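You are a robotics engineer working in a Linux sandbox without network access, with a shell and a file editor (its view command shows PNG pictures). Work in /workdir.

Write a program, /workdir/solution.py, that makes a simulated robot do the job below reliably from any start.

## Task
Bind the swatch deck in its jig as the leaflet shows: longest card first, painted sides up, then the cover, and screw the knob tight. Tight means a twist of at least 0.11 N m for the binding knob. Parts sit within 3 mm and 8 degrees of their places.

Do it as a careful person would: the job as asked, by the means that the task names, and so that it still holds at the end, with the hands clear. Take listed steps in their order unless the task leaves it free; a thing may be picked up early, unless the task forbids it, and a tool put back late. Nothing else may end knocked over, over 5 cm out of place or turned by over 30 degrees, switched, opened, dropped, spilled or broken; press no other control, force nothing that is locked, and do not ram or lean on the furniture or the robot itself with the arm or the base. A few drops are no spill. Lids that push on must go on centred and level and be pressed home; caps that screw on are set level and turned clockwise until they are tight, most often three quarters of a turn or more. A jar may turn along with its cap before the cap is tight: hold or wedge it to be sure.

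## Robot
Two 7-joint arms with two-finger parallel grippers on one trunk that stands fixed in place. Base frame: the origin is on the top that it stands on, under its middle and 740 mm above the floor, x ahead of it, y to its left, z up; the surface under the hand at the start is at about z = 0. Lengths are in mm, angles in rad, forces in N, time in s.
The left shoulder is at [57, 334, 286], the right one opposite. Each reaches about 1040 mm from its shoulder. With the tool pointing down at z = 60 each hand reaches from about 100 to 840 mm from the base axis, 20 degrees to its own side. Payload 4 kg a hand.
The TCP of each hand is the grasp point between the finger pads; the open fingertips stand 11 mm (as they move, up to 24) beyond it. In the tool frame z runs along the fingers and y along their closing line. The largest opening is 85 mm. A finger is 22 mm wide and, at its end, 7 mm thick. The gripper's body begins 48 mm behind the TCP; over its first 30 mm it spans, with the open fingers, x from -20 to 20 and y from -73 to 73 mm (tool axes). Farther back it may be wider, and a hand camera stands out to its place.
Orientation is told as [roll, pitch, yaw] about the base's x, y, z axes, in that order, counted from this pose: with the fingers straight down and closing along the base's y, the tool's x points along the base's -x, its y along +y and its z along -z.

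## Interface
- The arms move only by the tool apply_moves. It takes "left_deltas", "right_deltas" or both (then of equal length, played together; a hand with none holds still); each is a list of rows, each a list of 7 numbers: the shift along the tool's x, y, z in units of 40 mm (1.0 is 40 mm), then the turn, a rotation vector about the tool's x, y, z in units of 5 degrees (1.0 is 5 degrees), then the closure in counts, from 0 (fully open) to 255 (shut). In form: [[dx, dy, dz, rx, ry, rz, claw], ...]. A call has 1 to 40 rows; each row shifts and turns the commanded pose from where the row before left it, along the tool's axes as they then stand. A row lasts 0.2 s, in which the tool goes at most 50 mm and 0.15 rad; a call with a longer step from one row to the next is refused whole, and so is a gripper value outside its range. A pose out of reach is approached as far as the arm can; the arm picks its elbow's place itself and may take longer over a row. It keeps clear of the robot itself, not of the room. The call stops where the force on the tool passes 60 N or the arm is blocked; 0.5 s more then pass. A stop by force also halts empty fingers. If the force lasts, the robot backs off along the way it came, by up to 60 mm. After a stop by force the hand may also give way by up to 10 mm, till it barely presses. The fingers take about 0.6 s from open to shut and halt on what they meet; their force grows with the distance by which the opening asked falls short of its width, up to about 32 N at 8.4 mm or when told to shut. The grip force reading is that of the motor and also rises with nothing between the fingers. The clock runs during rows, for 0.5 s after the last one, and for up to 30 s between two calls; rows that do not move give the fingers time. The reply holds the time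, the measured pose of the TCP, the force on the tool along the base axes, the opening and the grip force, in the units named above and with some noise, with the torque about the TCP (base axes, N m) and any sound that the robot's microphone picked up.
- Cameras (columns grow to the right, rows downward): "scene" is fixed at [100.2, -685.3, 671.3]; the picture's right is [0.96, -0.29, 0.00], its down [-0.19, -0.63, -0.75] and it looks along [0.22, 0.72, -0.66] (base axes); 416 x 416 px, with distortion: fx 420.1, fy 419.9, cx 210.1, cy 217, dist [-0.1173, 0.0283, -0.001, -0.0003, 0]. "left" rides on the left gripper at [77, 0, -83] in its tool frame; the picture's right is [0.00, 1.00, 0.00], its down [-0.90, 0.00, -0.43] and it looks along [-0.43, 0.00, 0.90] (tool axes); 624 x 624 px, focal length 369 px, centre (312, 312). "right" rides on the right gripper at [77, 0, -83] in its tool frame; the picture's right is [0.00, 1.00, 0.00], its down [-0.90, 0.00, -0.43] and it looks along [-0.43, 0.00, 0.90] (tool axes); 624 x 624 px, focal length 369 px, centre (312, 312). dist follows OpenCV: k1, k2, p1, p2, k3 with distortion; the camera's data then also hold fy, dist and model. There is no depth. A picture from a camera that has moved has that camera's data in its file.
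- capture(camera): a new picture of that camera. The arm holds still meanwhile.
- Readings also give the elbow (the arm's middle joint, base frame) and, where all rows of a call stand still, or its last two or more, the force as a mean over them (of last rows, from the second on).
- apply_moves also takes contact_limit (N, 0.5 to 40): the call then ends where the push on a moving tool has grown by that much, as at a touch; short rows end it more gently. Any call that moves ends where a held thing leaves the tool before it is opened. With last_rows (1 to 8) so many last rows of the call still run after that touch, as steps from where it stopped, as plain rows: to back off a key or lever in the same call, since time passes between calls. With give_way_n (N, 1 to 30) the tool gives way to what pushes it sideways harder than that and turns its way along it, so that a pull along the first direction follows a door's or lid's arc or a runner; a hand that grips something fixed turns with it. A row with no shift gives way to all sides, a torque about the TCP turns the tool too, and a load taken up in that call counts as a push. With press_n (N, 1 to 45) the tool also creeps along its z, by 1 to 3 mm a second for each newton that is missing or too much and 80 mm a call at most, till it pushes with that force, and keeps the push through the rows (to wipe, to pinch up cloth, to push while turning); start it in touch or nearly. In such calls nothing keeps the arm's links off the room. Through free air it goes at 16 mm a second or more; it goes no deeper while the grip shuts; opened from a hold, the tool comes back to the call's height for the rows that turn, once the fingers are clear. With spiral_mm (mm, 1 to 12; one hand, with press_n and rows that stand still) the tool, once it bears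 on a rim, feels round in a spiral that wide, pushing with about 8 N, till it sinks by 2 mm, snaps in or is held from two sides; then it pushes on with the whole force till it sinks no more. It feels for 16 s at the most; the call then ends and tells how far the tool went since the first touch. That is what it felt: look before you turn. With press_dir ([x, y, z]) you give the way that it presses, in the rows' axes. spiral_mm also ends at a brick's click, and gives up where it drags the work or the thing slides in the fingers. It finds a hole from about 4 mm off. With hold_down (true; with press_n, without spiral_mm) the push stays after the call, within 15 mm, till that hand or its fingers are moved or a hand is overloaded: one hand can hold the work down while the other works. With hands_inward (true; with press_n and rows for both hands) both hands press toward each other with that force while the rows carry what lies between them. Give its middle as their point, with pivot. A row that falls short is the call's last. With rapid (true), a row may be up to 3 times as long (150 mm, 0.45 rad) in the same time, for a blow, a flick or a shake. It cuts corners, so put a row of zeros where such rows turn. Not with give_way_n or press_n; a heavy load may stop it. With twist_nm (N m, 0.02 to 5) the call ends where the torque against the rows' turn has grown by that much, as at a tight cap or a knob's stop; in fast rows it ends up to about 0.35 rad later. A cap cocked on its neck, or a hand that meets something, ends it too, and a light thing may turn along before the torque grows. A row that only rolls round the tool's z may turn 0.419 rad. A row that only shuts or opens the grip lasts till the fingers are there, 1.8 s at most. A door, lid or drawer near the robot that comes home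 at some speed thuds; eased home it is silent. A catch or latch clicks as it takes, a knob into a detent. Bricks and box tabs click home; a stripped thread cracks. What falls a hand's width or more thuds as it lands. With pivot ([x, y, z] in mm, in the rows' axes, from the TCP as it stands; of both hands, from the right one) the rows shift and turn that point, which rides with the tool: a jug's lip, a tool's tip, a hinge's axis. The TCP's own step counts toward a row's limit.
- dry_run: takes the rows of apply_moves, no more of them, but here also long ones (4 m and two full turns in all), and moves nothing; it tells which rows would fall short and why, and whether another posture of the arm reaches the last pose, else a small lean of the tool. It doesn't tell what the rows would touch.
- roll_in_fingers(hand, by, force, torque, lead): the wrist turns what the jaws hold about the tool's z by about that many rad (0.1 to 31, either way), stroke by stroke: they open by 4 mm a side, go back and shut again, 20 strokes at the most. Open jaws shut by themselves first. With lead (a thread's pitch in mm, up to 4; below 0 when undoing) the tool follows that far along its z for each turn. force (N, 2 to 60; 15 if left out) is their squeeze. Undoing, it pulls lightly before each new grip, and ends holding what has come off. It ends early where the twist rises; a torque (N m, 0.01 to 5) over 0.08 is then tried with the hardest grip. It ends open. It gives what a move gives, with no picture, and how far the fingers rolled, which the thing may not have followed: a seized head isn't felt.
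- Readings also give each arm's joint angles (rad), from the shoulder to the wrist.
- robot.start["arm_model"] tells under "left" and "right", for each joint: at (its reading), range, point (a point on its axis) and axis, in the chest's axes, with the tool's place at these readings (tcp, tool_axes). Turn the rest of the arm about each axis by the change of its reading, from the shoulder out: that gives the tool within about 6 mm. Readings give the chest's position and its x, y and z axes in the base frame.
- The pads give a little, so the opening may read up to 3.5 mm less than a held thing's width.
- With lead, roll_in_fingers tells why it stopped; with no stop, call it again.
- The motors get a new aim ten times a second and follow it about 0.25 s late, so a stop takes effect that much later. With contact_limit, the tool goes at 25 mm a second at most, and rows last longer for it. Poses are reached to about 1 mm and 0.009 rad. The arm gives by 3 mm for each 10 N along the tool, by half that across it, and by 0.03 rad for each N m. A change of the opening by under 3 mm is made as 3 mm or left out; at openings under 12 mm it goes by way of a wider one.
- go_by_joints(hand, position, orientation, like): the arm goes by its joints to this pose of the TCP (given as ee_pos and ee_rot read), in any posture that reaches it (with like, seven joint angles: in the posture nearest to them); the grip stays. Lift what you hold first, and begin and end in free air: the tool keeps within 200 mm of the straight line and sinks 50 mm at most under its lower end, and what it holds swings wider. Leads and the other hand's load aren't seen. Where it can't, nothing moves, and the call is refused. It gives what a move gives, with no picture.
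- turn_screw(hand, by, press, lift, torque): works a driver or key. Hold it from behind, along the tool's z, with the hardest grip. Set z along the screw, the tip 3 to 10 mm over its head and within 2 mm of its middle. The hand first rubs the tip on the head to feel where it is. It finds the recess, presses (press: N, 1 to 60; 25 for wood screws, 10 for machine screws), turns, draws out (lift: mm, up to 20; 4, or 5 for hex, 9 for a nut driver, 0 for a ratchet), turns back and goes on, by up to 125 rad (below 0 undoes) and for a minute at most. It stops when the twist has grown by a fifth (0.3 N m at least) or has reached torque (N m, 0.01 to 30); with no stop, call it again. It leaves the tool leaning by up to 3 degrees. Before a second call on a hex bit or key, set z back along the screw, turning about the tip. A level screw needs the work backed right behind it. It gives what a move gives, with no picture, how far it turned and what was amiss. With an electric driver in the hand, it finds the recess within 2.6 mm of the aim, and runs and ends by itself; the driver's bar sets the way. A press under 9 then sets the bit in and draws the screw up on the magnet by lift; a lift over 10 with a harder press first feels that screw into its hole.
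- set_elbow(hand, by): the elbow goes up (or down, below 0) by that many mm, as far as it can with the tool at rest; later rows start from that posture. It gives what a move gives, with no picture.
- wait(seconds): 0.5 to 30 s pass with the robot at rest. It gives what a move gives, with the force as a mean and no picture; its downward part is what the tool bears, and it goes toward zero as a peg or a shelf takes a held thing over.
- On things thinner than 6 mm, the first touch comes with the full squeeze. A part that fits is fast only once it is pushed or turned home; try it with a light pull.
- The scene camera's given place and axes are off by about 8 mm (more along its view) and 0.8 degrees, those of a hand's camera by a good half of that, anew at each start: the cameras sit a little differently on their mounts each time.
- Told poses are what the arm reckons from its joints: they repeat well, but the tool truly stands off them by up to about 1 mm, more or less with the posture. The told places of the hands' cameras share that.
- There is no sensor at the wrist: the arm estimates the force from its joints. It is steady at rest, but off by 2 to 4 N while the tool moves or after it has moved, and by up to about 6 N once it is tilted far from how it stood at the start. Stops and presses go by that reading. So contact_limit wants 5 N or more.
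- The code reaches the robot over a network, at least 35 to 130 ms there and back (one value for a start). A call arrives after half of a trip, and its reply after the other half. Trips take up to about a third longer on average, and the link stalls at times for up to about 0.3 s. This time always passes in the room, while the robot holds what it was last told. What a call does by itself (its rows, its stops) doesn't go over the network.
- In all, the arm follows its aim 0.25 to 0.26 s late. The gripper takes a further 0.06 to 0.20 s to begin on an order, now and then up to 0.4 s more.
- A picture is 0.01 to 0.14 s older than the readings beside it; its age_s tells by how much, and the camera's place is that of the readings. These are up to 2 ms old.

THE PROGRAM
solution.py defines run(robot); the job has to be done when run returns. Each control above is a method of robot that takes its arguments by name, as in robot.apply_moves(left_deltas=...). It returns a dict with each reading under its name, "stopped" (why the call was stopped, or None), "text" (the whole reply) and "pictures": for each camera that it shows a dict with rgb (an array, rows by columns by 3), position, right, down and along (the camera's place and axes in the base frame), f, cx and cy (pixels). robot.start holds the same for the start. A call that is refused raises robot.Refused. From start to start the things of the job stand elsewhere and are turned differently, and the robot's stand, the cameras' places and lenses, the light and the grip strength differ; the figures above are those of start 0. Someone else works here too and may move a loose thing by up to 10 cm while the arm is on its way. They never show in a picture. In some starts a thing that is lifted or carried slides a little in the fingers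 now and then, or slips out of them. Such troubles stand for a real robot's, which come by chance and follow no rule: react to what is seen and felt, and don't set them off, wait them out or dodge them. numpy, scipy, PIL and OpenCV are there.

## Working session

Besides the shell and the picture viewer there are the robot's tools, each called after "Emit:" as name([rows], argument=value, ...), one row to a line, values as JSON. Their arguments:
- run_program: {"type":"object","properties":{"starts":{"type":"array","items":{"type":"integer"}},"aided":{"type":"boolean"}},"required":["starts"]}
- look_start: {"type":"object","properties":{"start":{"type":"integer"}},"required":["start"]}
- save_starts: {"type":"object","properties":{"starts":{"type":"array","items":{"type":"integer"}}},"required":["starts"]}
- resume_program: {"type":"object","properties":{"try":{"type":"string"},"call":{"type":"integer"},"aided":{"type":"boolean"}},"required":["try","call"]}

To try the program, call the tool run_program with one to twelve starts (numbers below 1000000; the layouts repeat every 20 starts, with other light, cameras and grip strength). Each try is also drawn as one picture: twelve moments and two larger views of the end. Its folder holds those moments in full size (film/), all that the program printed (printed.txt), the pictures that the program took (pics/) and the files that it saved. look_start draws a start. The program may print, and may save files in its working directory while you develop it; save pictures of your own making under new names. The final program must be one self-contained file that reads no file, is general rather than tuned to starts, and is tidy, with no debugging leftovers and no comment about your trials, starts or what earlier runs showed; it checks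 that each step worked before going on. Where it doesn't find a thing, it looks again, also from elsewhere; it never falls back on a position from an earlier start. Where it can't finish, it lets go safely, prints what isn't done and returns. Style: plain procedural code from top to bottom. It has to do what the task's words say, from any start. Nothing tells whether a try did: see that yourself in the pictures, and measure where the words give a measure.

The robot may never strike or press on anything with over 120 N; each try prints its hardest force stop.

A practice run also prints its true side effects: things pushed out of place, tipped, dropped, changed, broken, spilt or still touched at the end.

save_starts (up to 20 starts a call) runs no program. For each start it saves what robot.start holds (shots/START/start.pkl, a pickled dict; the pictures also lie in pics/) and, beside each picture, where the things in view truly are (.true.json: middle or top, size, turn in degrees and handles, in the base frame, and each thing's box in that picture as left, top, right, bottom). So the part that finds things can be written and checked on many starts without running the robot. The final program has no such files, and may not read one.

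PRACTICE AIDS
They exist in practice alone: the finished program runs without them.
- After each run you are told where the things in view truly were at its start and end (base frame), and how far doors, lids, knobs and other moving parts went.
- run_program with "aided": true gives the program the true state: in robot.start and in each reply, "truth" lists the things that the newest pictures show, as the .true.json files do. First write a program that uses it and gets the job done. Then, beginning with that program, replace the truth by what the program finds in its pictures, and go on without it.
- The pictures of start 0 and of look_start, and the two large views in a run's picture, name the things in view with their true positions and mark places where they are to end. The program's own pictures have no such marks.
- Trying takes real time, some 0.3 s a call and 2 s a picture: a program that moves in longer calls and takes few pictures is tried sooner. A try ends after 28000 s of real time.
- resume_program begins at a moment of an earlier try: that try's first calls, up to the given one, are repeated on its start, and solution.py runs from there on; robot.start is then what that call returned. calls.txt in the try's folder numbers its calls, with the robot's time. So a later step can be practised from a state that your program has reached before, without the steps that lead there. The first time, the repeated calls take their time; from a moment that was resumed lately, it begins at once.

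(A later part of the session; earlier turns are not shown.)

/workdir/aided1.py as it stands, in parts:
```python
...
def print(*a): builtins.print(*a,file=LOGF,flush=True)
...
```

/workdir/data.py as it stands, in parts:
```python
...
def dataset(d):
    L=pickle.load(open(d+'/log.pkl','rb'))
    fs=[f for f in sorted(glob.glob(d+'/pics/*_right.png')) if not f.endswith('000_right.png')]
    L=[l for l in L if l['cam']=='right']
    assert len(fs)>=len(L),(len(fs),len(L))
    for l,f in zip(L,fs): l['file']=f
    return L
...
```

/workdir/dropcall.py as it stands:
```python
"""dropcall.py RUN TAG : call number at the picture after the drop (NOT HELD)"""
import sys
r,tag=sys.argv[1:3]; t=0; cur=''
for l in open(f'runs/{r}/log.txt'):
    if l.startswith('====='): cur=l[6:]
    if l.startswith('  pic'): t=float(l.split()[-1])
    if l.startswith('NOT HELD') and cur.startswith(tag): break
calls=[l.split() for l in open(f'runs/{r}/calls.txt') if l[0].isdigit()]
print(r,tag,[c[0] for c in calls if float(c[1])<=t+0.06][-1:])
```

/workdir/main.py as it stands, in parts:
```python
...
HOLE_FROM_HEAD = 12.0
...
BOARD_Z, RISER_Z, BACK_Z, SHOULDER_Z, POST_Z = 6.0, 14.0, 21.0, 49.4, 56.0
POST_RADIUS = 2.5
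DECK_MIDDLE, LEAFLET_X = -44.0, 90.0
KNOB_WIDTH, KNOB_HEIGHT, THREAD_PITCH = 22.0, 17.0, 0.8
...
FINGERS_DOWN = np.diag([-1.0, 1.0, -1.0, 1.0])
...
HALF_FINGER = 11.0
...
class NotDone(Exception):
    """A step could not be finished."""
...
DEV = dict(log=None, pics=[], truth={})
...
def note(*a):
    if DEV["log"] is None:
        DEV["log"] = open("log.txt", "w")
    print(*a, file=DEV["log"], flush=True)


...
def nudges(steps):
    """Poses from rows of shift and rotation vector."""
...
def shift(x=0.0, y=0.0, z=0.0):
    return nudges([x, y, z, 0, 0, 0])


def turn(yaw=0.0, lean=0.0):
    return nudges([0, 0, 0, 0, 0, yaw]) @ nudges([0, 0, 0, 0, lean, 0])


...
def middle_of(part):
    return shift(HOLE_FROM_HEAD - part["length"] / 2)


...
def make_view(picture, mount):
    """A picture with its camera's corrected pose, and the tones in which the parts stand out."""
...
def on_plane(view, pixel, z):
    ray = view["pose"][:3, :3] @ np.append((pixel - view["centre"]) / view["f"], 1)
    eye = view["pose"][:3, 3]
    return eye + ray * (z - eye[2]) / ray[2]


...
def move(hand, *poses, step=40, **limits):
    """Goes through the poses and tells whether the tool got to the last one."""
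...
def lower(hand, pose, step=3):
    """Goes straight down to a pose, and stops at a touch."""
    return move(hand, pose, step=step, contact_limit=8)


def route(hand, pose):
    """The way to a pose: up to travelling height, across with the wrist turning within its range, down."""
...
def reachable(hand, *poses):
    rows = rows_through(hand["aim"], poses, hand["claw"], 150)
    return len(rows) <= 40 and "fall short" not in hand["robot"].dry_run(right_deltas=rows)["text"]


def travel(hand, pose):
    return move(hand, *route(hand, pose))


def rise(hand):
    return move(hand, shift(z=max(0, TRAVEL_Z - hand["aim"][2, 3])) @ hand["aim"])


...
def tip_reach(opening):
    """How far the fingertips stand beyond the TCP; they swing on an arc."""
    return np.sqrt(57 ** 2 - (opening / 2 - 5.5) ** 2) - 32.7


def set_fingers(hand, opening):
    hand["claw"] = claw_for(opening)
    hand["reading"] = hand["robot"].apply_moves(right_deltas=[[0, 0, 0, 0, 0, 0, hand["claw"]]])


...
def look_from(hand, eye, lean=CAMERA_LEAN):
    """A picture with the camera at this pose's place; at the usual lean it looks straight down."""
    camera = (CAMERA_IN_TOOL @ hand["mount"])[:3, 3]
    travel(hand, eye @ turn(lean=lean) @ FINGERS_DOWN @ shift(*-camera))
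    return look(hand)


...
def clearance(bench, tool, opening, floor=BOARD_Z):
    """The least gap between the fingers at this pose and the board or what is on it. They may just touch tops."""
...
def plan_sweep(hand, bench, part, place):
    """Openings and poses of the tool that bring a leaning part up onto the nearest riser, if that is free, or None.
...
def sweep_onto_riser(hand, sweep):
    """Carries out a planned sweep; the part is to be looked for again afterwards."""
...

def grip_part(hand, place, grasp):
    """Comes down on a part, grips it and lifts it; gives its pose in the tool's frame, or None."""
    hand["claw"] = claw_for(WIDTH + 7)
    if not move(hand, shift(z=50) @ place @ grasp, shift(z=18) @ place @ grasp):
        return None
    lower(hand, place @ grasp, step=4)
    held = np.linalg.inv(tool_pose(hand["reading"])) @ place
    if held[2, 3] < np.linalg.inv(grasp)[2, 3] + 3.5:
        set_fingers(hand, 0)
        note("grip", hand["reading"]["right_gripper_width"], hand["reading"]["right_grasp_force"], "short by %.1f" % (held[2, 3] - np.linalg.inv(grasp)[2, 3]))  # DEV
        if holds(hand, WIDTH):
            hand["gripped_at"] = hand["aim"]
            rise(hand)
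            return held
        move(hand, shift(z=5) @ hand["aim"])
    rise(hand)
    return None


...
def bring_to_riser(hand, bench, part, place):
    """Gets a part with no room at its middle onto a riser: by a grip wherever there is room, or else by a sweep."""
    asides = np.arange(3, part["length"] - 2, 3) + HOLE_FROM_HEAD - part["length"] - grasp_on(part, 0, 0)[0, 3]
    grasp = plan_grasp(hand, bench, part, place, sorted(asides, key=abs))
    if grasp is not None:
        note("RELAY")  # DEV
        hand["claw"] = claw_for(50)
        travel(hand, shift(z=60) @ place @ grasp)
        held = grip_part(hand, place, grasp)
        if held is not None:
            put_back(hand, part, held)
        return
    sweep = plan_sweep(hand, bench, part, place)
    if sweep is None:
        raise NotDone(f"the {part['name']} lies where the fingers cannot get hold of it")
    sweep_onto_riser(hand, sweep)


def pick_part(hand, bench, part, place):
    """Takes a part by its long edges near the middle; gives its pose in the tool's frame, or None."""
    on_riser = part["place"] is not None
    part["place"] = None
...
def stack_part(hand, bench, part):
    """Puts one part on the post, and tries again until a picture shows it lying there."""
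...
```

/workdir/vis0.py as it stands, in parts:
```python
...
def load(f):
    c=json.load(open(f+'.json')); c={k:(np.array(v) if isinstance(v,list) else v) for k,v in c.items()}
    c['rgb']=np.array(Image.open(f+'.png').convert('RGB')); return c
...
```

View /workdir/m.png

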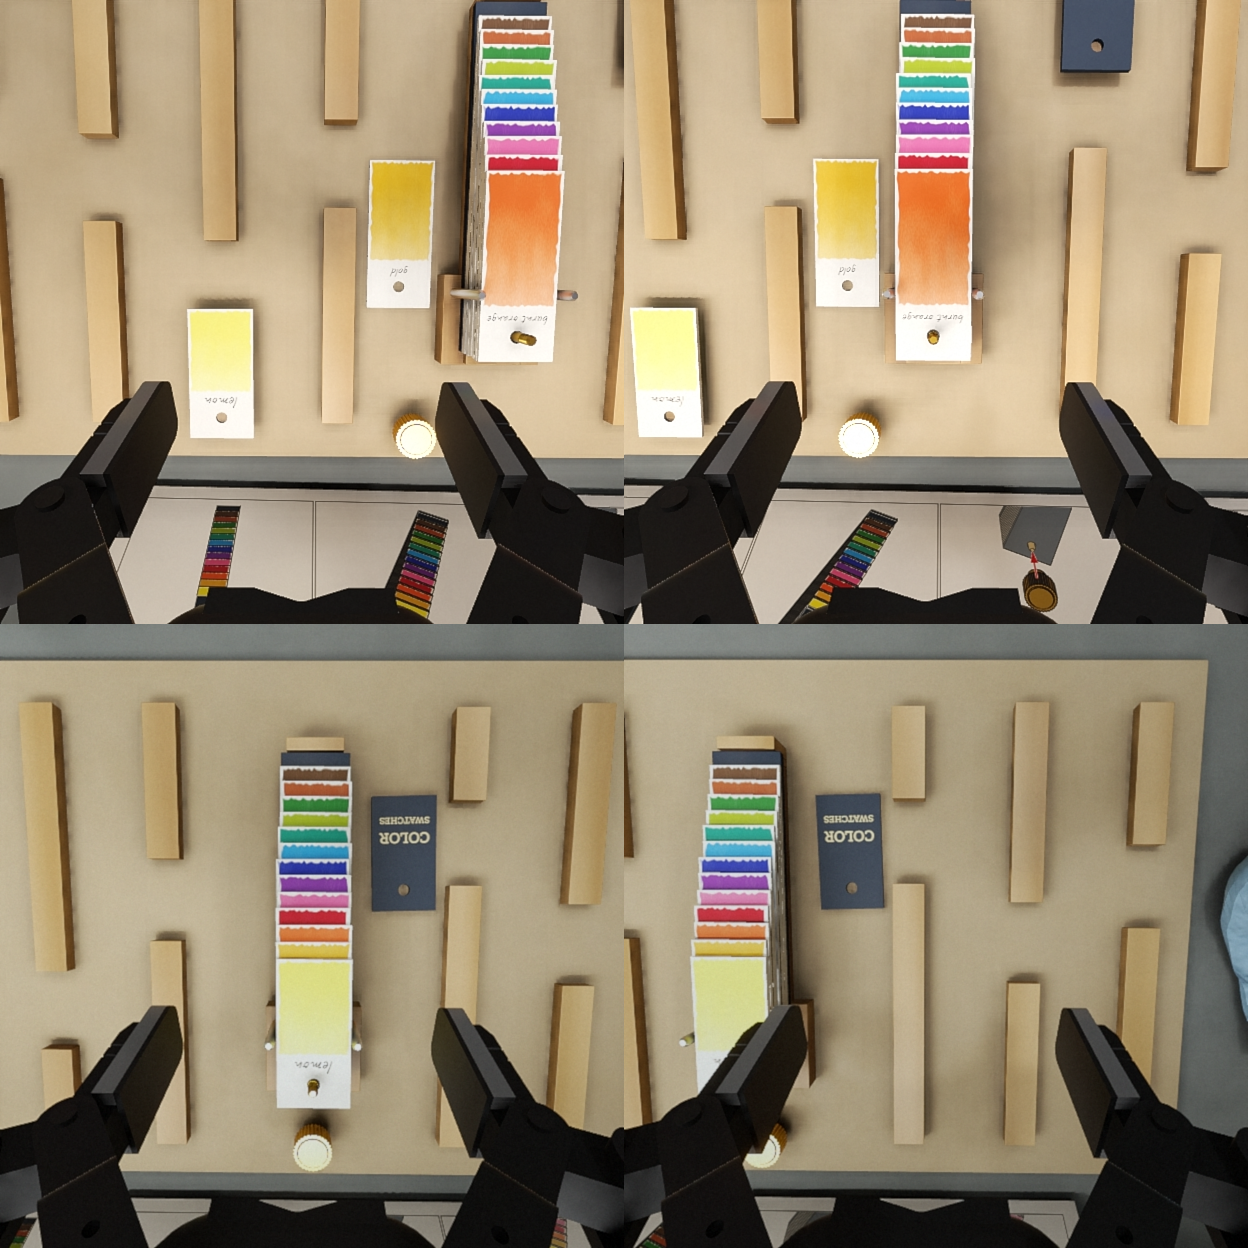

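```bash
cd /workdir && cat data.py && cat snip.py | head -30 && grep -n "" runs/058_start91/calls.txt | tail -8 && python3 - <<'E'
import pickle, numpy as np, main as M
from data import dataset
from PIL import Image
import cv2
L=dataset('runs/058_start91')
st=pickle.load(open('runs/058_start91/states.pkl','rb'))
mount,bench,_=pickle.loads(st['cover'])
e=L[67]
pic=dict(e['pic'],rgb=np.array(Image.open(e['file']).convert('RGB')))
v=M.make_view(pic,mount)
for name,px,z in (('board tail edge',(330,659-624),6),('board front edge',(300,1171-624),6),('tail stop',(315,737-624),20),('cover riser end',(470,706-624),14),('aliz riser end',(160,702-624),14)):
    p=M.on_plane(v,np.array(px,float),z); print(name,(np.linalg.inv(bench['jig'])@np.append(p,1))[:3])
for p in bench['parts']:
    r=np.linalg.inv(bench['jig'])@p['riser']; print(p['name'],r[:2,3], r[0,3]+12-p['length'])
E
```

```text
import pickle,glob,numpy as np
from PIL import Image
def dataset(d):
    L=pickle.load(open(d+'/log.pkl','rb'))
    fs=[f for f in sorted(glob.glob(d+'/pics/*_right.png')) if not f.endswith('000_right.png')]
    L=[l for l in L if l['cam']=='right']
    assert len(fs)>=len(L),(len(fs),len(L))
    for l,f in zip(L,fs): l['file']=f
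    return L
def pic(l):
    p=dict(l['pic']); p['rgb']=np.array(Image.open(l['file']).convert('RGB')); return p
RUNS=sorted(glob.glob('runs/011_start*'))
hand["gripped_at"]=None
measure_post(hand,bench)
pick_knob(hand, bench, find_knob(hand, bench)); seat_knob(hand,bench)
roll(hand,2); roll(hand,2)
top=bench["jig"]@shift(z=bench["top"]+KNOB_HEIGHT+1)
for k,lean in enumerate((0.035,-0.035,0.035,-0.035,0.035,-0.035)):
    hand["claw"]=claw_for(34)
    if k: travel(hand,top@KNOB_GRASP); roll(hand,-0.5-0.13*k)
    move(hand,top@turn(lean=lean)@turn(yaw_of(hand["aim"]@FINGERS_DOWN))@KNOB_GRASP)
    note("LEAN",lean)
    roll(hand,2); roll(hand,.5)
    rise(hand)
    note("square",square_deck(hand,bench))
look_from(hand, bench["jig"] @ shift(-40, 0, 220))
368:368 386.3 s capture
369:369 395.1 s apply_moves
370:370 396.2 s wait
371:371 396.2 s capture
372:372 397.9 s apply_moves
373:373 399.0 s wait
374:374 399.0 s capture
375:375 414.7 s apply_moves
board tail edge [-220.07    7.45    6.  ]
board front edge [77.31 -7.53  6.  ]
tail stop [-173.59   -0.3    20.  ]
cover riser end [-191.97   81.19   14.  ]
aliz riser end [-193.67  -82.75   14.  ]
170 mm card [50.94 84.85] -107.06119450665517
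162 mm card [ -52.45 -150.01] -202.45059487633085
154 mm card [  51.59 -281.74] -90.41027809646721
146 mm card [ 50.64 215.96] -83.35647600956509
138 mm card [ 50.65 -84.6 ] -75.35334899198938
130 mm card [  51.44 -215.86] -66.56351484038049
122 mm card [-92.85 149.91] -202.85376218912813
114 mm card [ 50.78 150.12] -51.21968984221388
106 mm card [-108.27 -215.99] -202.26717413691364
98 mm card [-116.36  -83.74] -202.35516938313282
90 mm card [-124.97  215.67] -202.966540899771
82 mm card [-132.67 -282.49] -202.66519066125483
74 mm card [  51.35 -149.81] -10.65283008935711
cover [-148.19   84.09] -200.18640811360117
```

```bash
cd /workdir && python3 - <<'E'
s=open('main.py').read()
new='''def plan_push(hand, bench, part, place):
    """First and last pose of the shut fingers that push a part by its head along its lane, or None.

    The push ends with the part's middle past the risers, where the fingers have room on both sides."""
    lying = np.linalg.inv(bench["jig"]) @ place
    head, middle = (lying @ shift(HOLE_FROM_HEAD))[:3, 3], (lying @ middle_of(part))[:3, 3]
    pusher = turn(-np.pi / 2) @ FINGERS_DOWN @ shift(z=-tip_reach(0))
    for aside in np.array([0, -1, 1, -2, 2, -3, 3, -4, 4]) * 2.5:
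        way = [bench["jig"] @ shift(x, head[1] + aside, BOARD_Z) @ pusher
               for x in np.linspace(head[0] + 14, PAST_RISERS + head[0] - middle[0] + 7, 20)]
        if min(clearance(bench, pose, 0) for pose in way) > 0 and reachable(hand, *route(hand, way[0]), way[-1]):
            note("PUSH aside", aside, "head", head)  # DEV
            return way[0], way[-1]
    return None


def push_along_lane(hand, start, end):
    """Carries out a planned push, skimming the board; the part is to be looked for again afterwards."""
    set_fingers(hand, 0)
    if travel(hand, shift(z=25) @ start) and lower(hand, shift(z=4) @ start):
        move(hand, shift(z=-4) @ start, step=1, contact_limit=5)
        note("touch", hand["reading"]["right_ee_pos"], start[:3, 3], hand["reading"]["right_wrist_force"], hand["reading"]["stopped"])  # DEV
        hand["reading"] = hand["robot"].wait(seconds=0.5)  # DEV
        note("touch", hand["reading"]["right_ee_pos"], hand["reading"]["right_wrist_force"])  # DEV
        skim = shift(z=hand["aim"][2, 3] - start[2, 3] + 0.3 * max(0, hand["reading"]["right_wrist_force"][2] - 1))
        move(hand, shift(z=2) @ skim @ start, skim @ start)
        note("skim", hand["reading"]["right_ee_pos"], hand["reading"]["right_wrist_force"])  # DEV
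        move(hand, skim @ end, step=5, contact_limit=7)
        note("pushed", hand["reading"]["right_ee_pos"], end[:3, 3], hand["reading"]["right_wrist_force"], hand["reading"]["stopped"])  # DEV
    rise(hand)


def grip_part('''
s=s.replace('def grip_part(',new,1)
s=s.replace('DECK_MIDDLE, LEAFLET_X = -44.0, 90.0','DECK_MIDDLE, LEAFLET_X, PAST_RISERS = -44.0, 90.0, -208.0')
s=s.replace('''    sweep = plan_sweep(hand, bench, part, place)
    if sweep is None:
        raise NotDone(f"the {part['name']} lies where the fingers cannot get hold of it")
    sweep_onto_riser(hand, sweep)
''','''    sweep = plan_sweep(hand, bench, part, place)
    if sweep is not None:
        sweep_onto_riser(hand, sweep)
        return
    push = plan_push(hand, bench, part, place)
    if push is None:
        raise NotDone(f"the {part['name']} lies where the fingers cannot get hold of it")
    push_along_lane(hand, *push)
''')
open('main.py','w').write(s)
E
cat > snip.py <<'E'
hand["gripped_at"]=None
part=[p for p in bench["parts"] if p["name"]==part["name"]][0]
part["place"]=None
rise(hand)
try:
    stack_part(hand,bench,part)
    print("stacked")
except NotDone as e:
    print(e)
look_from(hand, bench["jig"] @ shift(-40, 0, 220))
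E
python3 mktest.py 058_start90 "82 mm card" snip.py; python3 dropcall.py 058_start90 "82 mm";  python3 dropcall.py 058_start91 "cover"
```

```text
call ['274']
058_start90 82 mm ['288']
058_start91 cover ['354']
```

Emit:
resume_program(try="058_start90", call=288, aided=true)

```text
start 90: the program ran to its end; ended at 711 s after 186 calls; force stops 0; side effects: none; picture: runs/059_start90/film.png
truly, at the start (base frame, mm): umber swatch card middle [354.0, 27.0, 15.0], turned -90.0 degrees; sienna swatch card middle [254.0, -207.0, 15.0], turned -90.0 degrees; sap swatch card middle [362.0, -339.0, 15.0], turned -90.0 degrees; leaf swatch card middle [366.0, 159.0, 15.0], turned -90.0 degrees; viridian swatch card middle [370.0, -141.0, 15.0], turned -90.0 degrees; cerulean swatch card middle [374.0, -273.0, 15.0], turned -90.0 degrees; ultramarine swatch card middle [234.0, 93.0, 15.0], turned -90.0 degrees; violet swatch card middle [382.0, 93.0, 15.0], turned -90.0 degrees; rose swatch card middle [226.0, -273.0, 15.0], turned -90.0 degrees; alizarin swatch card middle [222.0, -141.0, 15.0], turned -90.0 degrees; burnt orange swatch card middle [218.0, 159.0, 15.0], turned -90.0 degrees; gold swatch card middle [214.0, -339.0, 15.0], turned -90.0 degrees; lemon swatch card middle [402.0, -207.0, 15.0], turned -90.0 degrees; deck cover middle [207.0, 27.0, 16.0], turned -90.0 degrees; binding knob middle [436.0, -98.0, 15.0], turned 3.0 degrees; swatch leaflet middle [574.0, -54.0, 133.0], turned -91.0 degrees
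truly, at the end (base frame, mm): umber swatch card middle [302.0, -56.0, 23.0], turned -90.0 degrees; sienna swatch card middle [306.0, -56.0, 25.0], turned -90.0 degrees; sap swatch card middle [310.0, -57.0, 27.0], turned -90.0 degrees; leaf swatch card middle [314.0, -56.0, 29.0], turned -90.0 degrees; viridian swatch card middle [318.0, -57.0, 31.0], turned -90.0 degrees; cerulean swatch card middle [322.0, -57.0, 32.0], turned -90.0 degrees; ultramarine swatch card middle [325.0, -57.0, 34.0], turned -90.0 degrees; violet swatch card middle [330.0, -57.0, 36.0], turned -90.0 degrees; rose swatch card middle [333.0, -56.0, 38.0], turned -90.0 degrees; alizarin swatch card middle [338.0, -57.0, 40.0], turned -90.0 degrees; burnt orange swatch card middle [342.0, -57.0, 42.0], turned -90.0 degrees; gold swatch card middle [321.0, -106.0, 7.0], turned -90.0 degrees; lemon swatch card middle [402.0, -207.0, 15.0], turned -90.0 degrees; deck cover middle [207.0, 27.0, 16.0], turned -90.0 degrees; binding knob middle [436.0, -98.0, 15.0], turned 3.0 degrees; deck back middle [298.0, -57.0, 37.0], turned -90.0 degrees
the 82 mm card is not on the post
```

```bash
cd /workdir && grep -v "pic " runs/059_start90/log.txt | head -32 | cut -c1-260
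```

```text
===== 82 mm card t 292.8
LOST found [ 323.49 -104.73   12.  ] rpy [0. 0. 0.] -> [ 321.77 -104.55    7.46] rpy [0.17 0.25 0.28] share 0.97 TRUE [323.0, -106.0, 7.0] yaw -90.0 tilt 0 z [6.0, 8.0]
PUSH aside 0.0 head [-11.16 -49.53   8.29]
   MOVE [ 376.78 -104.33   26.03] rpy [  0.     0.   -89.94] err [-0.37  0.92 -3.87] [-3.    0.   -0.72] [-1.9, -1.6, 2.1] stopped in row 7 (right hand): the force on the tool changed by as much as was asked; the commanded pose now lies on the row's line, as f
touch [377.7, -104.7, 29.9] [ 376.78 -104.33   30.03] [-1.9, -1.6, 2.1] stopped in row 7 (right hand): the force on the tool changed by as much as was asked; the commanded pose now lies on the row's line, as far along as the tool got
touch [377.7, -104.7, 29.9] [-2.3, -1.7, 1.8]
skim [376.5, -104.4, 30.0] [-1.1, -2.8, 2.7]
   MOVE [ 213.94 -104.51   30.14] rpy [  0.     0.   -89.94] err [  0.57 132.46  -2.06] [-5.    0.   -0.72] [0.3, -1.4, 4.1] stopped in row 8 (right hand): the force on the tool changed by as much as was asked; the commanded pose now lies on the row's line, as
pushed [346.4, -103.8, 32.2] [ 213.94 -104.51   30.03] [0.3, -1.4, 4.1] stopped in row 8 (right hand): the force on the tool changed by as much as was asked; the commanded pose now lies on the row's line, as far along as the tool got
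settle 2.7
LOST found [ 322.71 -105.11   12.  ] rpy [0. 0. 0.] -> [ 321.66 -104.65    7.68] rpy [0.71 0.21 0.27] share 0.98 TRUE [323.0, -106.0, 7.0] yaw -90.0 tilt 0 z [6.0, 8.0]
PUSH aside 0.0 head [-11.27 -49.65   8.53]
   MOVE [ 376.66 -104.45   26.03] rpy [  0.     0.   -89.94] err [-0.15 -0.06 -4.27] [ 2.   -2.   -0.72] [-0.5, -1.9, 1.7] stopped in row 7 (right hand): the force on the tool changed by as much as was asked; the commanded pose now lies on the row's line, as f
touch [376.6, -104.6, 30.3] [ 376.66 -104.45   30.03] [-0.5, -1.9, 1.7] stopped in row 7 (right hand): the force on the tool changed by as much as was asked; the commanded pose now lies on the row's line, as far along as the tool got
touch [376.6, -104.6, 30.3] [-0.8, -1.7, 1.5]
skim [376.7, -104.5, 30.3] [0.0, -2.1, 1.0]
   MOVE [ 213.94 -104.63   30.45] rpy [  0.     0.   -89.94] err [  0.47 142.66  -1.65] [ 2.   -2.   -2.72] [-2.7, -2.5, 5.1] stopped in row 6 (right hand): the force on the tool changed by as much as was asked; the commanded pose now lies on the row's line, a
pushed [356.6, -104.0, 32.1] [ 213.94 -104.63   30.03] [-2.7, -2.5, 5.1] stopped in row 6 (right hand): the force on the tool changed by as much as was asked; the commanded pose now lies on the row's line, as far along as the tool got
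settle 2.5
LOST found [ 322.91 -105.04   12.  ] rpy [0. 0. 0.] -> [ 321.52 -104.52    7.96] rpy [0.46 0.08 0.21] share 0.98 TRUE [323.0, -106.0, 7.0] yaw -90.0 tilt 0 z [6.0, 8.0]
PUSH aside 0.0 head [-11.42 -49.56   8.9 ]
   MOVE [ 376.52 -104.36   26.03] rpy [  0.     0.   -89.94] err [-0.04  0.78 -4.07] [-4.    0.   -0.72] [-1.1, -2.6, 1.0] stopped in row 7 (right hand): the force on the tool changed by as much as was asked; the commanded pose now lies on the row's line, as f
touch [377.3, -104.4, 30.1] [ 376.52 -104.36   30.03] [-1.1, -2.6, 1.0] stopped in row 7 (right hand): the force on the tool changed by as much as was asked; the commanded pose now lies on the row's line, as far along as the tool got
touch [377.4, -104.3, 30.1] [-1.1, -2.3, 0.6]
skim [376.0, -104.6, 30.0] [0.0, -2.1, 1.5]
   MOVE [ 213.94 -104.54   30.1 ] rpy [  0.     0.   -89.94] err [ -0.31 136.66  -2.  ] [ 4.    2.   -0.72] [-0.1, -1.6, 3.8] stopped in row 7 (right hand): the force on the tool changed by as much as was asked; the commanded pose now lies on the row's line, a
pushed [350.6, -104.7, 32.1] [ 213.94 -104.54   30.03] [-0.1, -1.6, 3.8] stopped in row 7 (right hand): the force on the tool changed by as much as was asked; the commanded pose now lies on the row's line, as far along as the tool got
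settle 2.0
LOST found [ 321.18 -105.02   12.  ] rpy [0. 0. 0.] -> [ 321.31 -104.55    7.41] rpy [0.35 0.43 0.12] share 0.98 TRUE [323.0, -106.0, 7.0] yaw -90.0 tilt 0 z [6.0, 8.0]
PUSH aside 0.0 head [-11.62 -49.66   8.1 ]
   MOVE [ 376.31 -104.46   26.03] rpy [  0.     0.   -89.94] err [ 0.06  0.09 -4.07] [2.   0.   1.28] [0.1, -1.8, 2.4] stopped in row 6 (right hand): the force on the tool changed by as much as was asked; the commanded pose now lies on the row's line, as far a
touch [376.4, -104.4, 30.1] [ 376.31 -104.46   30.03] [0.1, -1.8, 2.4] stopped in row 6 (right hand): the force on the tool changed by as much as was asked; the commanded pose now lies on the row's line, as far along as the tool got
```

```bash
cd /workdir && cat > snip.py <<'E'
hand["gripped_at"]=None
part=[p for p in bench["parts"] if p["name"]==part["name"]][0]
rise(hand)
def where():
    look_from(hand, bench["jig"] @ shift(-60, -50, 220))
    t=[t for t in DEV["truth"].values() if t["name"].startswith("gold")][0]
    note("TRUTH",t["centre"],t["yaw"]); return np.array(t["centre"])
rx=lambda a: nudges([0,0,0,a,0,0])
ry=lambda a: nudges([0,0,0,0,a,0])
tip=FINGERS_DOWN@shift(z=-24.0)
variants=[("D corner, outer face", shift(0,-10.5,11*np.sin(.3))@turn(-np.pi/2)@ry(-.3)@tip,7),
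 ("A narrow overhang", shift(z=11*np.sin(.3))@ry(-.3)@tip,11),
 ("C narrow trailing", shift(z=11*np.sin(.3))@ry(.3)@tip,11),
 ("E narrow upright", tip,11),
 ("B flat overhang", shift(z=7*np.sin(.3))@ry(-.3)@turn(-np.pi/2)@tip,7),
]
c=where()
for name,pusher,front in variants:
    set_fingers(hand,0)
    start=shift(c[0]-1.3+41+front+5,c[1]+1.3,BOARD_Z)@pusher
    note("VARIANT",name,reachable(hand,*route(hand,start),shift(-140)@start),clearance(bench,start,0))
    if travel(hand, shift(z=25) @ start) and lower(hand, shift(z=4) @ start):
        move(hand, shift(z=-4) @ start, step=1, contact_limit=5)
        skim=shift(z=hand["aim"][2, 3] - start[2, 3])
        note("skim",skim[2,3])
        move(hand,shift(-22)@skim@start,step=5,contact_limit=7)
        note("end z",hand["reading"]["right_ee_pos"][2]-start[2,3],hand["reading"]["right_wrist_force"])
    rise(hand)
    c=where()
E
python3 mktest.py 058_start90 "82 mm card" snip.py
```

```text
call ['274']
```

Emit:
resume_program(try="058_start90", call=288, aided=true)

```text
start 90: the program ran to its end; ended at 366 s after 56 calls; force stops 0; side effects: none; picture: runs/060_start90/film.png
truly, at the start (base frame, mm): umber swatch card middle [354.0, 27.0, 15.0], turned -90.0 degrees; sienna swatch card middle [254.0, -207.0, 15.0], turned -90.0 degrees; sap swatch card middle [362.0, -339.0, 15.0], turned -90.0 degrees; leaf swatch card middle [366.0, 159.0, 15.0], turned -90.0 degrees; viridian swatch card middle [370.0, -141.0, 15.0], turned -90.0 degrees; cerulean swatch card middle [374.0, -273.0, 15.0], turned -90.0 degrees; ultramarine swatch card middle [234.0, 93.0, 15.0], turned -90.0 degrees; violet swatch card middle [382.0, 93.0, 15.0], turned -90.0 degrees; rose swatch card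 middle [226.0, -273.0, 15.0], turned -90.0 degrees; alizarin swatch card middle [222.0, -141.0, 15.0], turned -90.0 degrees; burnt orange swatch card middle [218.0, 159.0, 15.0], turned -90.0 degrees; gold swatch card middle [214.0, -339.0, 15.0], turned -90.0 degrees; lemon swatch card middle [402.0, -207.0, 15.0], turned -90.0 degrees; deck cover middle [207.0, 27.0, 16.0], turned -90.0 degrees; binding knob middle [436.0, -98.0, 15.0], turned 3.0 degrees; swatch leaflet middle [574.0, -54.0, 133.0], turned -91.0 degrees
truly, at the end (base frame, mm): umber swatch card middle [302.0, -56.0, 23.0], turned -90.0 degrees; sienna swatch card middle [305.0, -56.0, 25.0], turned -90.0 degrees; sap swatch card middle [309.0, -57.0, 27.0], turned -90.0 degrees; leaf swatch card middle [313.0, -56.0, 29.0], turned -90.0 degrees; viridian swatch card middle [318.0, -57.0, 31.0], turned -90.0 degrees; cerulean swatch card middle [321.0, -57.0, 32.0], turned -90.0 degrees; ultramarine swatch card middle [325.0, -57.0, 34.0], turned -90.0 degrees; violet swatch card middle [330.0, -57.0, 36.0], turned -90.0 degrees; rose swatch card middle [333.0, -56.0, 38.0], turned -89.0 degrees; alizarin swatch card middle [338.0, -57.0, 40.0], turned -90.0 degrees; burnt orange swatch card middle [342.0, -57.0, 42.0], turned -90.0 degrees; gold swatch card middle [266.0, -107.0, 7.0], turned -90.0 degrees; lemon swatch card middle [402.0, -207.0, 15.0], turned -90.0 degrees; deck cover middle [206.0, 27.0, 16.0], turned -90.0 degrees; binding knob middle [436.0, -98.0, 15.0], turned 3.0 degrees; deck back middle [298.0, -57.0, 37.0], turned -90.0 degrees
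```

```bash
cd /workdir && grep -v "pic " runs/060_start90/log.txt | head -42 | cut -c1-200
```

```text
TRUTH [323.0, -106.0, 7.0] -90.0
VARIANT D corner, outer face True 1.9674912467283718
   MOVE [ 374.7  -108.11   28.18] rpy [  0.   -17.19 -90.  ] err [-1.18  0.   -3.84] [4.06 2.   0.19] [0.4, -1.1, 2.7] stopped in row 8 (right hand): the force on the tool changed by as much as was as
skim 0.021201987710725234
end z 0.021201987710725234 [0.3, -1.8, 1.2]
TRUTH [305.0, -107.0, 7.0] -89.0
VARIANT A narrow overhang True 1.8770243350670341
   MOVE [ 353.61 -105.7    28.18] rpy [  0.   -17.19   0.  ] err [-1.85  0.1  -3.64] [-0.59  1.   -1.91] [-0.6, -1.2, 3.1] stopped in row 7 (right hand): the force on the tool changed by as much as wa
skim 0.021201987710725234
end z 0.22120198771072097 [1.8, -1.9, 2.2]
TRUTH [287.0, -107.0, 7.0] -90.0
VARIANT C narrow trailing True 1.8758753261530359
   MOVE [ 349.79 -105.7    28.18] rpy [ 0.   17.19  0.  ] err [ 0.83 -0.2  -4.06] [ 2.53 -2.99  4.78] [-0.5, -2.1, 2.4] stopped in row 7 (right hand): the force on the tool changed by as much as was a
skim 0.12120198771071955
   MOVE [ 327.79 -105.7    32.3 ] rpy [ 0.   17.19  0.  ] err [-14.86   0.3   -5.12] [-4.52  2.01 -4.77] [-1.1, -1.2, 1.5] stopped in row 4 (right hand): the force on the tool changed by as much as wa
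end z 0.6212019877107195 [-1.1, -1.2, 1.5]
TRUTH [286.0, -107.0, 7.0] -90.0
VARIANT E narrow upright True 1.8771573591899084
   MOVE [ 341.7 -105.7   26. ] rpy [0. 0. 0.] err [-0.4 -0.1 -4.3] [-0. -4. -2.] [-0.8, -2.5, 2.1] stopped in row 6 (right hand): the force on the tool changed by as much as was asked; the commanded p
skim 0.3000000000000007
end z 0.3999999999999986 [1.6, -1.1, 1.1]
TRUTH [267.0, -107.0, 7.0] -90.0
VARIANT B flat overhang False 1.9674912467283718
   MOVE [ 311.61 -105.7    27.  ] rpy [ 17.19   0.   -90.  ] err [ 0.1   0.24 -3.17] [1.   2.22 2.99] [-0.3, -0.5, 2.1] stopped in row 8 (right hand): the force on the tool changed by as much as was a
skim -0.8967171856439187
settle 2.4
end z 0.9032828143560785 [3.6, -1.4, 4.9]
TRUTH [266.0, -107.0, 7.0] -90.0
```

```bash
cd /workdir && python3 - <<'E'
s=open('main.py').read()
a=s.index('def plan_push'); b=s.index('def grip_part(')
new='''def plan_push(hand, bench, part, place):
    """First and last pose of the shut fingers that push a part by its head along its lane, or None.

    The push ends with the part's middle past the risers, where the fingers have room on both sides."""
    lying = np.linalg.inv(bench["jig"]) @ place
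    x, y, _ = (lying @ shift(HOLE_FROM_HEAD))[:3, 3]
    stroke = (lying @ middle_of(part))[0, 3] - PAST_RISERS
    for aside in sorted(np.arange(-14, 15, 2), key=abs):
        start = bench["jig"] @ shift(x + HALF_FINGER + 7, y + aside, BOARD_Z + tip_reach(0)) @ FINGERS_DOWN
        way = [start @ shift(along) for along in np.linspace(0, stroke + 7, 40)]
        if min(clearance(bench, pose, 0) for pose in way) > 0 and reachable(hand, *route(hand, start), way[-1]):
            note("PUSH aside", aside, "head", x, y)  # DEV
            return start, way[-1]
    return None


def push_along_lane(hand, start, end):
    """Feels for the board and skims along it; the pushed part is to be looked for again afterwards."""
    set_fingers(hand, 0)
    if travel(hand, shift(z=25) @ start) and lower(hand, shift(z=3) @ start):
        move(hand, shift(z=-2) @ start, step=1, contact_limit=5)
        note("touch", hand["reading"]["right_ee_pos"], start[:3, 3], hand["reading"]["right_wrist_force"])  # DEV
        move(hand, shift(z=hand["aim"][2, 3] - start[2, 3]) @ end, step=5, contact_limit=7)
        note("pushed", hand["reading"]["right_ee_pos"], end[:3, 3], hand["reading"]["right_wrist_force"], hand["reading"]["stopped"])  # DEV
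    rise(hand)


'''
open('main.py','w').write(s[:a]+new+s[b:])
E
cat > snip.py <<'E'
hand["gripped_at"]=None
part=[p for p in bench["parts"] if p["name"]==part["name"]][0]
part["place"]=None
rise(hand)
try:
    stack_part(hand,bench,part)
    print("stacked")
except NotDone as e:
    print(e)
look_from(hand, bench["jig"] @ shift(-40, 0, 220))
E
cp snip.py snip_recover.py
python3 mktest.py 058_start90 "82 mm card" snip.py
```

```text
call ['274']
```

Emit:
resume_program(try="058_start90", call=288, aided=true)

```text
start 90: the program ran to its end; ended at 504 s after 108 calls; force stops 0; side effects: none; picture: runs/061_start90/film.png
truly, at the start (base frame, mm): umber swatch card middle [354.0, 27.0, 15.0], turned -90.0 degrees; sienna swatch card middle [254.0, -207.0, 15.0], turned -90.0 degrees; sap swatch card middle [362.0, -339.0, 15.0], turned -90.0 degrees; leaf swatch card middle [366.0, 159.0, 15.0], turned -90.0 degrees; viridian swatch card middle [370.0, -141.0, 15.0], turned -90.0 degrees; cerulean swatch card middle [374.0, -273.0, 15.0], turned -90.0 degrees; ultramarine swatch card middle [234.0, 93.0, 15.0], turned -90.0 degrees; violet swatch card middle [382.0, 93.0, 15.0], turned -90.0 degrees; rose swatch card middle [226.0, -273.0, 15.0], turned -90.0 degrees; alizarin swatch card middle [222.0, -141.0, 15.0], turned -90.0 degrees; burnt orange swatch card middle [218.0, 159.0, 15.0], turned -90.0 degrees; gold swatch card middle [214.0, -339.0, 15.0], turned -90.0 degrees; lemon swatch card middle [402.0, -207.0, 15.0], turned -90.0 degrees; deck cover middle [207.0, 27.0, 16.0], turned -90.0 degrees; binding knob middle [436.0, -98.0, 15.0], turned 3.0 degrees; swatch leaflet middle [574.0, -54.0, 133.0], turned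 -91.0 degrees
truly, at the end (base frame, mm): umber swatch card middle [302.0, -56.0, 23.0], turned -90.0 degrees; sienna swatch card middle [306.0, -56.0, 25.0], turned -90.0 degrees; sap swatch card middle [310.0, -57.0, 27.0], turned -90.0 degrees; leaf swatch card middle [314.0, -56.0, 29.0], turned -90.0 degrees; viridian swatch card middle [318.0, -57.0, 31.0], turned -90.0 degrees; cerulean swatch card middle [321.0, -56.0, 32.0], turned -90.0 degrees; ultramarine swatch card middle [325.0, -56.0, 34.0], turned -90.0 degrees; violet swatch card middle [330.0, -56.0, 36.0], turned -90.0 degrees; rose swatch card middle [333.0, -56.0, 38.0], turned -90.0 degrees; alizarin swatch card middle [338.0, -56.0, 40.0], turned -90.0 degrees; burnt orange swatch card middle [342.0, -56.0, 42.0], turned -90.0 degrees; gold swatch card middle [346.0, -56.0, 44.0], turned -90.0 degrees; lemon swatch card middle [402.0, -207.0, 15.0], turned -90.0 degrees; deck cover middle [206.0, 27.0, 16.0], turned -90.0 degrees; binding knob middle [436.0, -98.0, 15.0], turned 3.0 degrees; deck back middle [298.0, -57.0, 37.0], turned -90.0 degrees
stacked
```

```bash
cd /workdir && grep -v "pic " runs/061_start90/log.txt | head -42 | cut -c1-220; python3 mktest.py 058_start91 "cover" snip.py
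```

```text
===== 82 mm card t 292.8
LOST found [ 323.51 -104.88   12.  ] rpy [0. 0. 0.] -> [ 321.87 -104.58    7.67] rpy [0.37 0.09 0.26] share 0.98 TRUE [323.0, -106.0, 7.0] yaw -90.0 tilt 0 z [6.0, 8.0]
PUSH aside 0 head -11.064973721762941 -49.58692406196173
settle 2.1
touch [381.3, -104.0, 30.1] [ 380.87 -104.38   30.03] [0.1, -0.8, 4.9]
   MOVE [ 217.94 -104.56   28.45] rpy [0.   0.   0.06] err [-149.96   -1.1    -1.75] [ 2.01 -1.99 10.08] [-0.7, -2.2, 3.5] stopped in row 5 (right hand): the force on the tool changed by as much as was asked; the command
pushed [367.9, -105.5, 30.2] [ 217.94 -104.56   30.03] [-0.7, -2.2, 3.5] stopped in row 5 (right hand): the force on the tool changed by as much as was asked; the commanded pose now lies on the row's line, as far along a
settle 2.1
LOST found [ 311.08 -105.79   12.  ] rpy [0. 0. 0.] -> [ 310.15 -104.6     7.6 ] rpy [ 0.68  0.31 -0.23] share 0.98 TRUE [312.0, -106.0, 7.0] yaw -91.0 tilt 0 z [6.0, 8.0]
PUSH aside 0 head -22.781782340769578 -49.94772210956992
   MOVE [ 369.16 -104.76   28.03] rpy [0.   0.   0.06] err [-0.04 -0.14 -2.07] [ 0.    2.   -0.92] [-1.5, -1.9, 1.5] stopped in row 5 (right hand): the force on the tool changed by as much as was asked; the commanded pos
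touch [369.2, -104.9, 30.1] [ 369.16 -104.76   30.03] [-1.5, -1.9, 1.5]
   MOVE [ 217.94 -104.92   30.1 ] rpy [0.   0.   0.06] err [-142.56   -0.03   -0.5 ] [-3.   -0.    1.08] [-0.3, -0.9, 1.1] stopped in row 4 (right hand): the force on the tool changed by as much as was asked; the command
pushed [360.5, -104.8, 30.6] [ 217.94 -104.92   30.03] [-0.3, -0.9, 1.1] stopped in row 4 (right hand): the force on the tool changed by as much as was asked; the commanded pose now lies on the row's line, as far along a
settle 1.7
LOST found [ 304.54 -104.77   12.  ] rpy [0. 0. 0.] -> [ 303.15 -103.98    7.62] rpy [ 0.75  0.39 -0.52] share 0.97 TRUE [304.0, -106.0, 7.0] yaw -91.0 tilt 0 z [6.0, 8.0]
PUSH aside 0 head -29.78339683288241 -49.52497619540561
   MOVE [ 362.15 -104.34   28.03] rpy [0.   0.   0.06] err [-0.35 -0.46 -2.57] [-3.   -2.    1.08] [-0.9, -1.2, 1.2] stopped in row 5 (right hand): the force on the tool changed by as much as was asked; the commanded pos
touch [362.5, -104.8, 30.6] [ 362.15 -104.34   30.03] [-0.9, -1.2, 1.2]
pushed [217.7, -104.7, 30.1] [ 217.93 -104.5    30.03] [0.7, -1.4, 1.6] None
LOST found [ 165.29 -105.11   12.  ] rpy [0. 0. 0.] -> [ 163.76 -104.21    7.9 ] rpy [-0.02 -0.36  0.38] share 0.97 TRUE [165.0, -106.0, 7.0] yaw -90.0 tilt 0 z [6.0, 8.0]
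grasp depth 3.5 aside 0.0 lean 20
grip 35.9 42.5 short by -0.4
held 0.2 [372.99 -54.2   72.9 ] rpy [ 0.07  0.44 -0.77] change [-0.98  0.33 -1.25] rpy [-0.02  0.57 -0.88] score 0.99 share 0.99 TRUE [345.0, -56.0, 71.0] yaw -91.0 tilt 0 z [70.0, 72.0]
held 0.2 [373.73 -54.3   53.65] rpy [-0.02 -0.3   0.24] change [-0.14  0.17 -0.27] rpy [ 0.12  0.01 -0.1 ] score 0.98 share 0.96 TRUE [346.0, -56.0, 52.0] yaw -90.0 tilt 1 z [50.0, 53.0]
hole - post [-0.15  0.51 53.65] force [-1.8, -2.3, 1.9] lowest 44.0
off [ 0.15 -0.51]
off [ 0.15 -0.41]
off [-0.15  0.19]
   MOVE [341.84 -56.59  68.94] rpy [-0.15 19.52  0.8 ] err [ 0.62 -0.02 -3.14] [ 2.   -2.76 -1.91] [-0.5, -2.5, 2.5] stopped in row 2 (right hand): the force on the tool changed by as much as was asked; the commanded pos
   MOVE [342.3  -56.6   68.85] rpy [-0.23 19.37  0.92] err [ 1.08 -0.11 -3.06] [ 0. -0. -0.] [-0.5, -2.1, 2.3] stopped in row 1 (right hand): the force on the tool changed by as much as was asked; the commanded pose now 
stacked 43.0 0.43 49.4 1.00 TRUE [347.0, -57.0, 48.0] yaw -90.0 tilt 5 z [43.0, 52.0]
PRESS
squeeze -3 35.9 17.2 [-1.1, -2.3, 0.8]
stacked 43.0 0.99 49.4 0.43 TRUE [346.0, -56.0, 44.0] yaw -90.0 tilt 0 z [43.0, 45.0]
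call ['342']
```

Emit:
resume_program(try="058_start91", call=354, aided=true)

```text
start 91: the program ran to its end; ended at 529 s after 76 calls; force stops 0; side effects: none; picture: runs/062_start91/film.png
truly, at the start (base frame, mm): umber swatch card middle [354.0, -23.0, 15.0], turned -90.0 degrees; sienna swatch card middle [254.0, -257.0, 15.0], turned -90.0 degrees; sap swatch card middle [362.0, -389.0, 15.0], turned -90.0 degrees; leaf swatch card middle [366.0, 109.0, 15.0], turned -90.0 degrees; viridian swatch card middle [370.0, -191.0, 15.0], turned -90.0 degrees; cerulean swatch card middle [374.0, -323.0, 15.0], turned -90.0 degrees; ultramarine swatch card middle [234.0, 43.0, 15.0], turned -90.0 degrees; violet swatch card middle [382.0, 43.0, 15.0], turned -90.0 degrees; rose swatch card middle [226.0, -323.0, 15.0], turned -90.0 degrees; alizarin swatch card middle [222.0, -191.0, 15.0], turned -90.0 degrees; burnt orange swatch card middle [218.0, 109.0, 15.0], turned -90.0 degrees; gold swatch card middle [214.0, -389.0, 15.0], turned -90.0 degrees; lemon swatch card middle [402.0, -257.0, 15.0], turned -90.0 degrees; deck cover middle [207.0, -23.0, 16.0], turned -90.0 degrees; binding knob middle [429.0, -107.0, 15.0], turned 90.0 degrees; swatch leaflet middle [570.0, -130.0, 133.0], turned -90.0 degrees
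truly, at the end (base frame, mm): umber swatch card middle [302.0, -107.0, 23.0], turned -90.0 degrees; sienna swatch card middle [306.0, -107.0, 25.0], turned -90.0 degrees; sap swatch card middle [310.0, -107.0, 27.0], turned -90.0 degrees; leaf swatch card middle [315.0, -107.0, 29.0], turned -90.0 degrees; viridian swatch card middle [318.0, -107.0, 31.0], turned -90.0 degrees; cerulean swatch card middle [322.0, -107.0, 32.0], turned -90.0 degrees; ultramarine swatch card middle [327.0, -108.0, 34.0], turned -90.0 degrees; violet swatch card middle [330.0, -107.0, 36.0], turned -90.0 degrees; rose swatch card middle [335.0, -107.0, 38.0], turned -90.0 degrees; alizarin swatch card middle [339.0, -107.0, 40.0], turned -90.0 degrees; burnt orange swatch card middle [343.0, -107.0, 42.0], turned -90.0 degrees; gold swatch card middle [347.0, -107.0, 44.0], turned -90.0 degrees; lemon swatch card middle [351.0, -107.0, 46.0], turned -90.0 degrees; deck cover middle [355.0, -107.0, 48.0], turned -90.0 degrees; binding knob middle [429.0, -107.0, 15.0], turned 90.0 degrees; deck back middle [299.0, -107.0, 37.0], turned -90.0 degrees
stacked
```

```bash
cd /workdir && grep -v "pic " runs/062_start91/log.txt | head -42 | cut -c1-220
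```

```text
===== cover t 373.8
LOST found [261.67 -57.15  12.  ] rpy [0. 0. 0.] -> [260.21 -57.78   5.19] rpy [-2.3   4.14  1.6 ] share 0.94 TRUE [260.0, -57.0, 8.0] yaw -88.0 tilt 0 z [6.0, 9.0]
PUSH aside 0 head -83.92598295117764 51.31437494533561
touch [310.5, -57.0, 30.0] [310.22 -56.84  30.03] [0.8, -0.5, 5.1]
   MOVE [211.05 -56.71  28.43] rpy [ 0.    0.   -0.08] err [-90.35   0.23  -1.67] [0.   0.   0.66] [2.1, -2.0, 4.8] stopped in row 4 (right hand): the force on the tool changed by as much as was asked; the commanded pose
pushed [301.4, -56.6, 30.1] [211.05 -56.71  30.03] [2.1, -2.0, 4.8] stopped in row 4 (right hand): the force on the tool changed by as much as was asked; the commanded pose now lies on the row's line, as far along as the
settle 2.2
LOST found [253.5  -57.54  12.  ] rpy [0. 0. 0.] -> [252.41 -57.51   5.02] rpy [-2.21  4.33  0.27] share 0.94 TRUE [252.0, -56.0, 8.0] yaw -90.0 tilt 0 z [6.0, 9.0]
PUSH aside 0 head -91.70950535119852 50.81754551354368
   MOVE [302.43 -57.33  28.03] rpy [ 0.    0.   -0.08] err [ 0.13 -0.27 -1.97] [ 0.    2.   -3.34] [1.7, 0.9, 3.1] stopped in row 5 (right hand): the force on the tool changed by as much as was asked; the commanded pose 
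touch [302.3, -57.6, 30.0] [302.43 -57.33  30.03] [1.7, 0.9, 3.1]
pushed [210.5, -57.4, 30.3] [211.05 -57.21  30.03] [-0.3, 0.6, 1.6] None
LOST found [169.86 -55.92  12.  ] rpy [0. 0. 0.] -> [167.41 -57.19   3.74] rpy [ 0.28  9.54 -0.61] share 0.95 TRUE [167.0, -56.0, 8.0] yaw -90.0 tilt 0 z [6.0, 9.0]
grasp depth 7.0 aside -9.4 lean 0
grip 36.0 28.6 short by 0.3
held 0.2 [ 370.26 -108.04   76.74] rpy [1.94 4.53 2.2 ] change [-6.2  -0.04  1.49] rpy [1.9  4.62 2.17] score 0.38 share 0.42 TRUE [356.0, -107.0, 78.0] yaw -90.0 tilt 13 z [70.0, 87.0]
held 1 [ 375.98 -108.47   82.89] rpy [ -1.26 -12.85   0.13] change [-0.47 -0.47  7.63] rpy [ -1.3  -12.76   0.12] score 0.85 share 0.76 TRUE [356.0, -107.0, 78.0] yaw -90.0 tilt 13 z [70.0, 87.0]
held 0.2 [ 376.7  -107.63   54.76] rpy [-0.15 -0.09 -0.14] change [-0.04 -0.28  0.14] rpy [-0.1   0.04 -0.18] score 0.93 share 0.80 TRUE [356.0, -106.0, 54.0] yaw -90.0 tilt 1 z [53.0, 56.0]
hole - post [ 0.63  0.62 54.76] force [0.6, 1.5, 0.4] lowest 51.0
off [-0.63 -0.62]
off [ 0.01 -0.12]
stacked 47.0 0.95 49.4 0.82 TRUE [355.0, -107.0, 48.0] yaw -90.0 tilt 0 z [47.0, 50.0]
```

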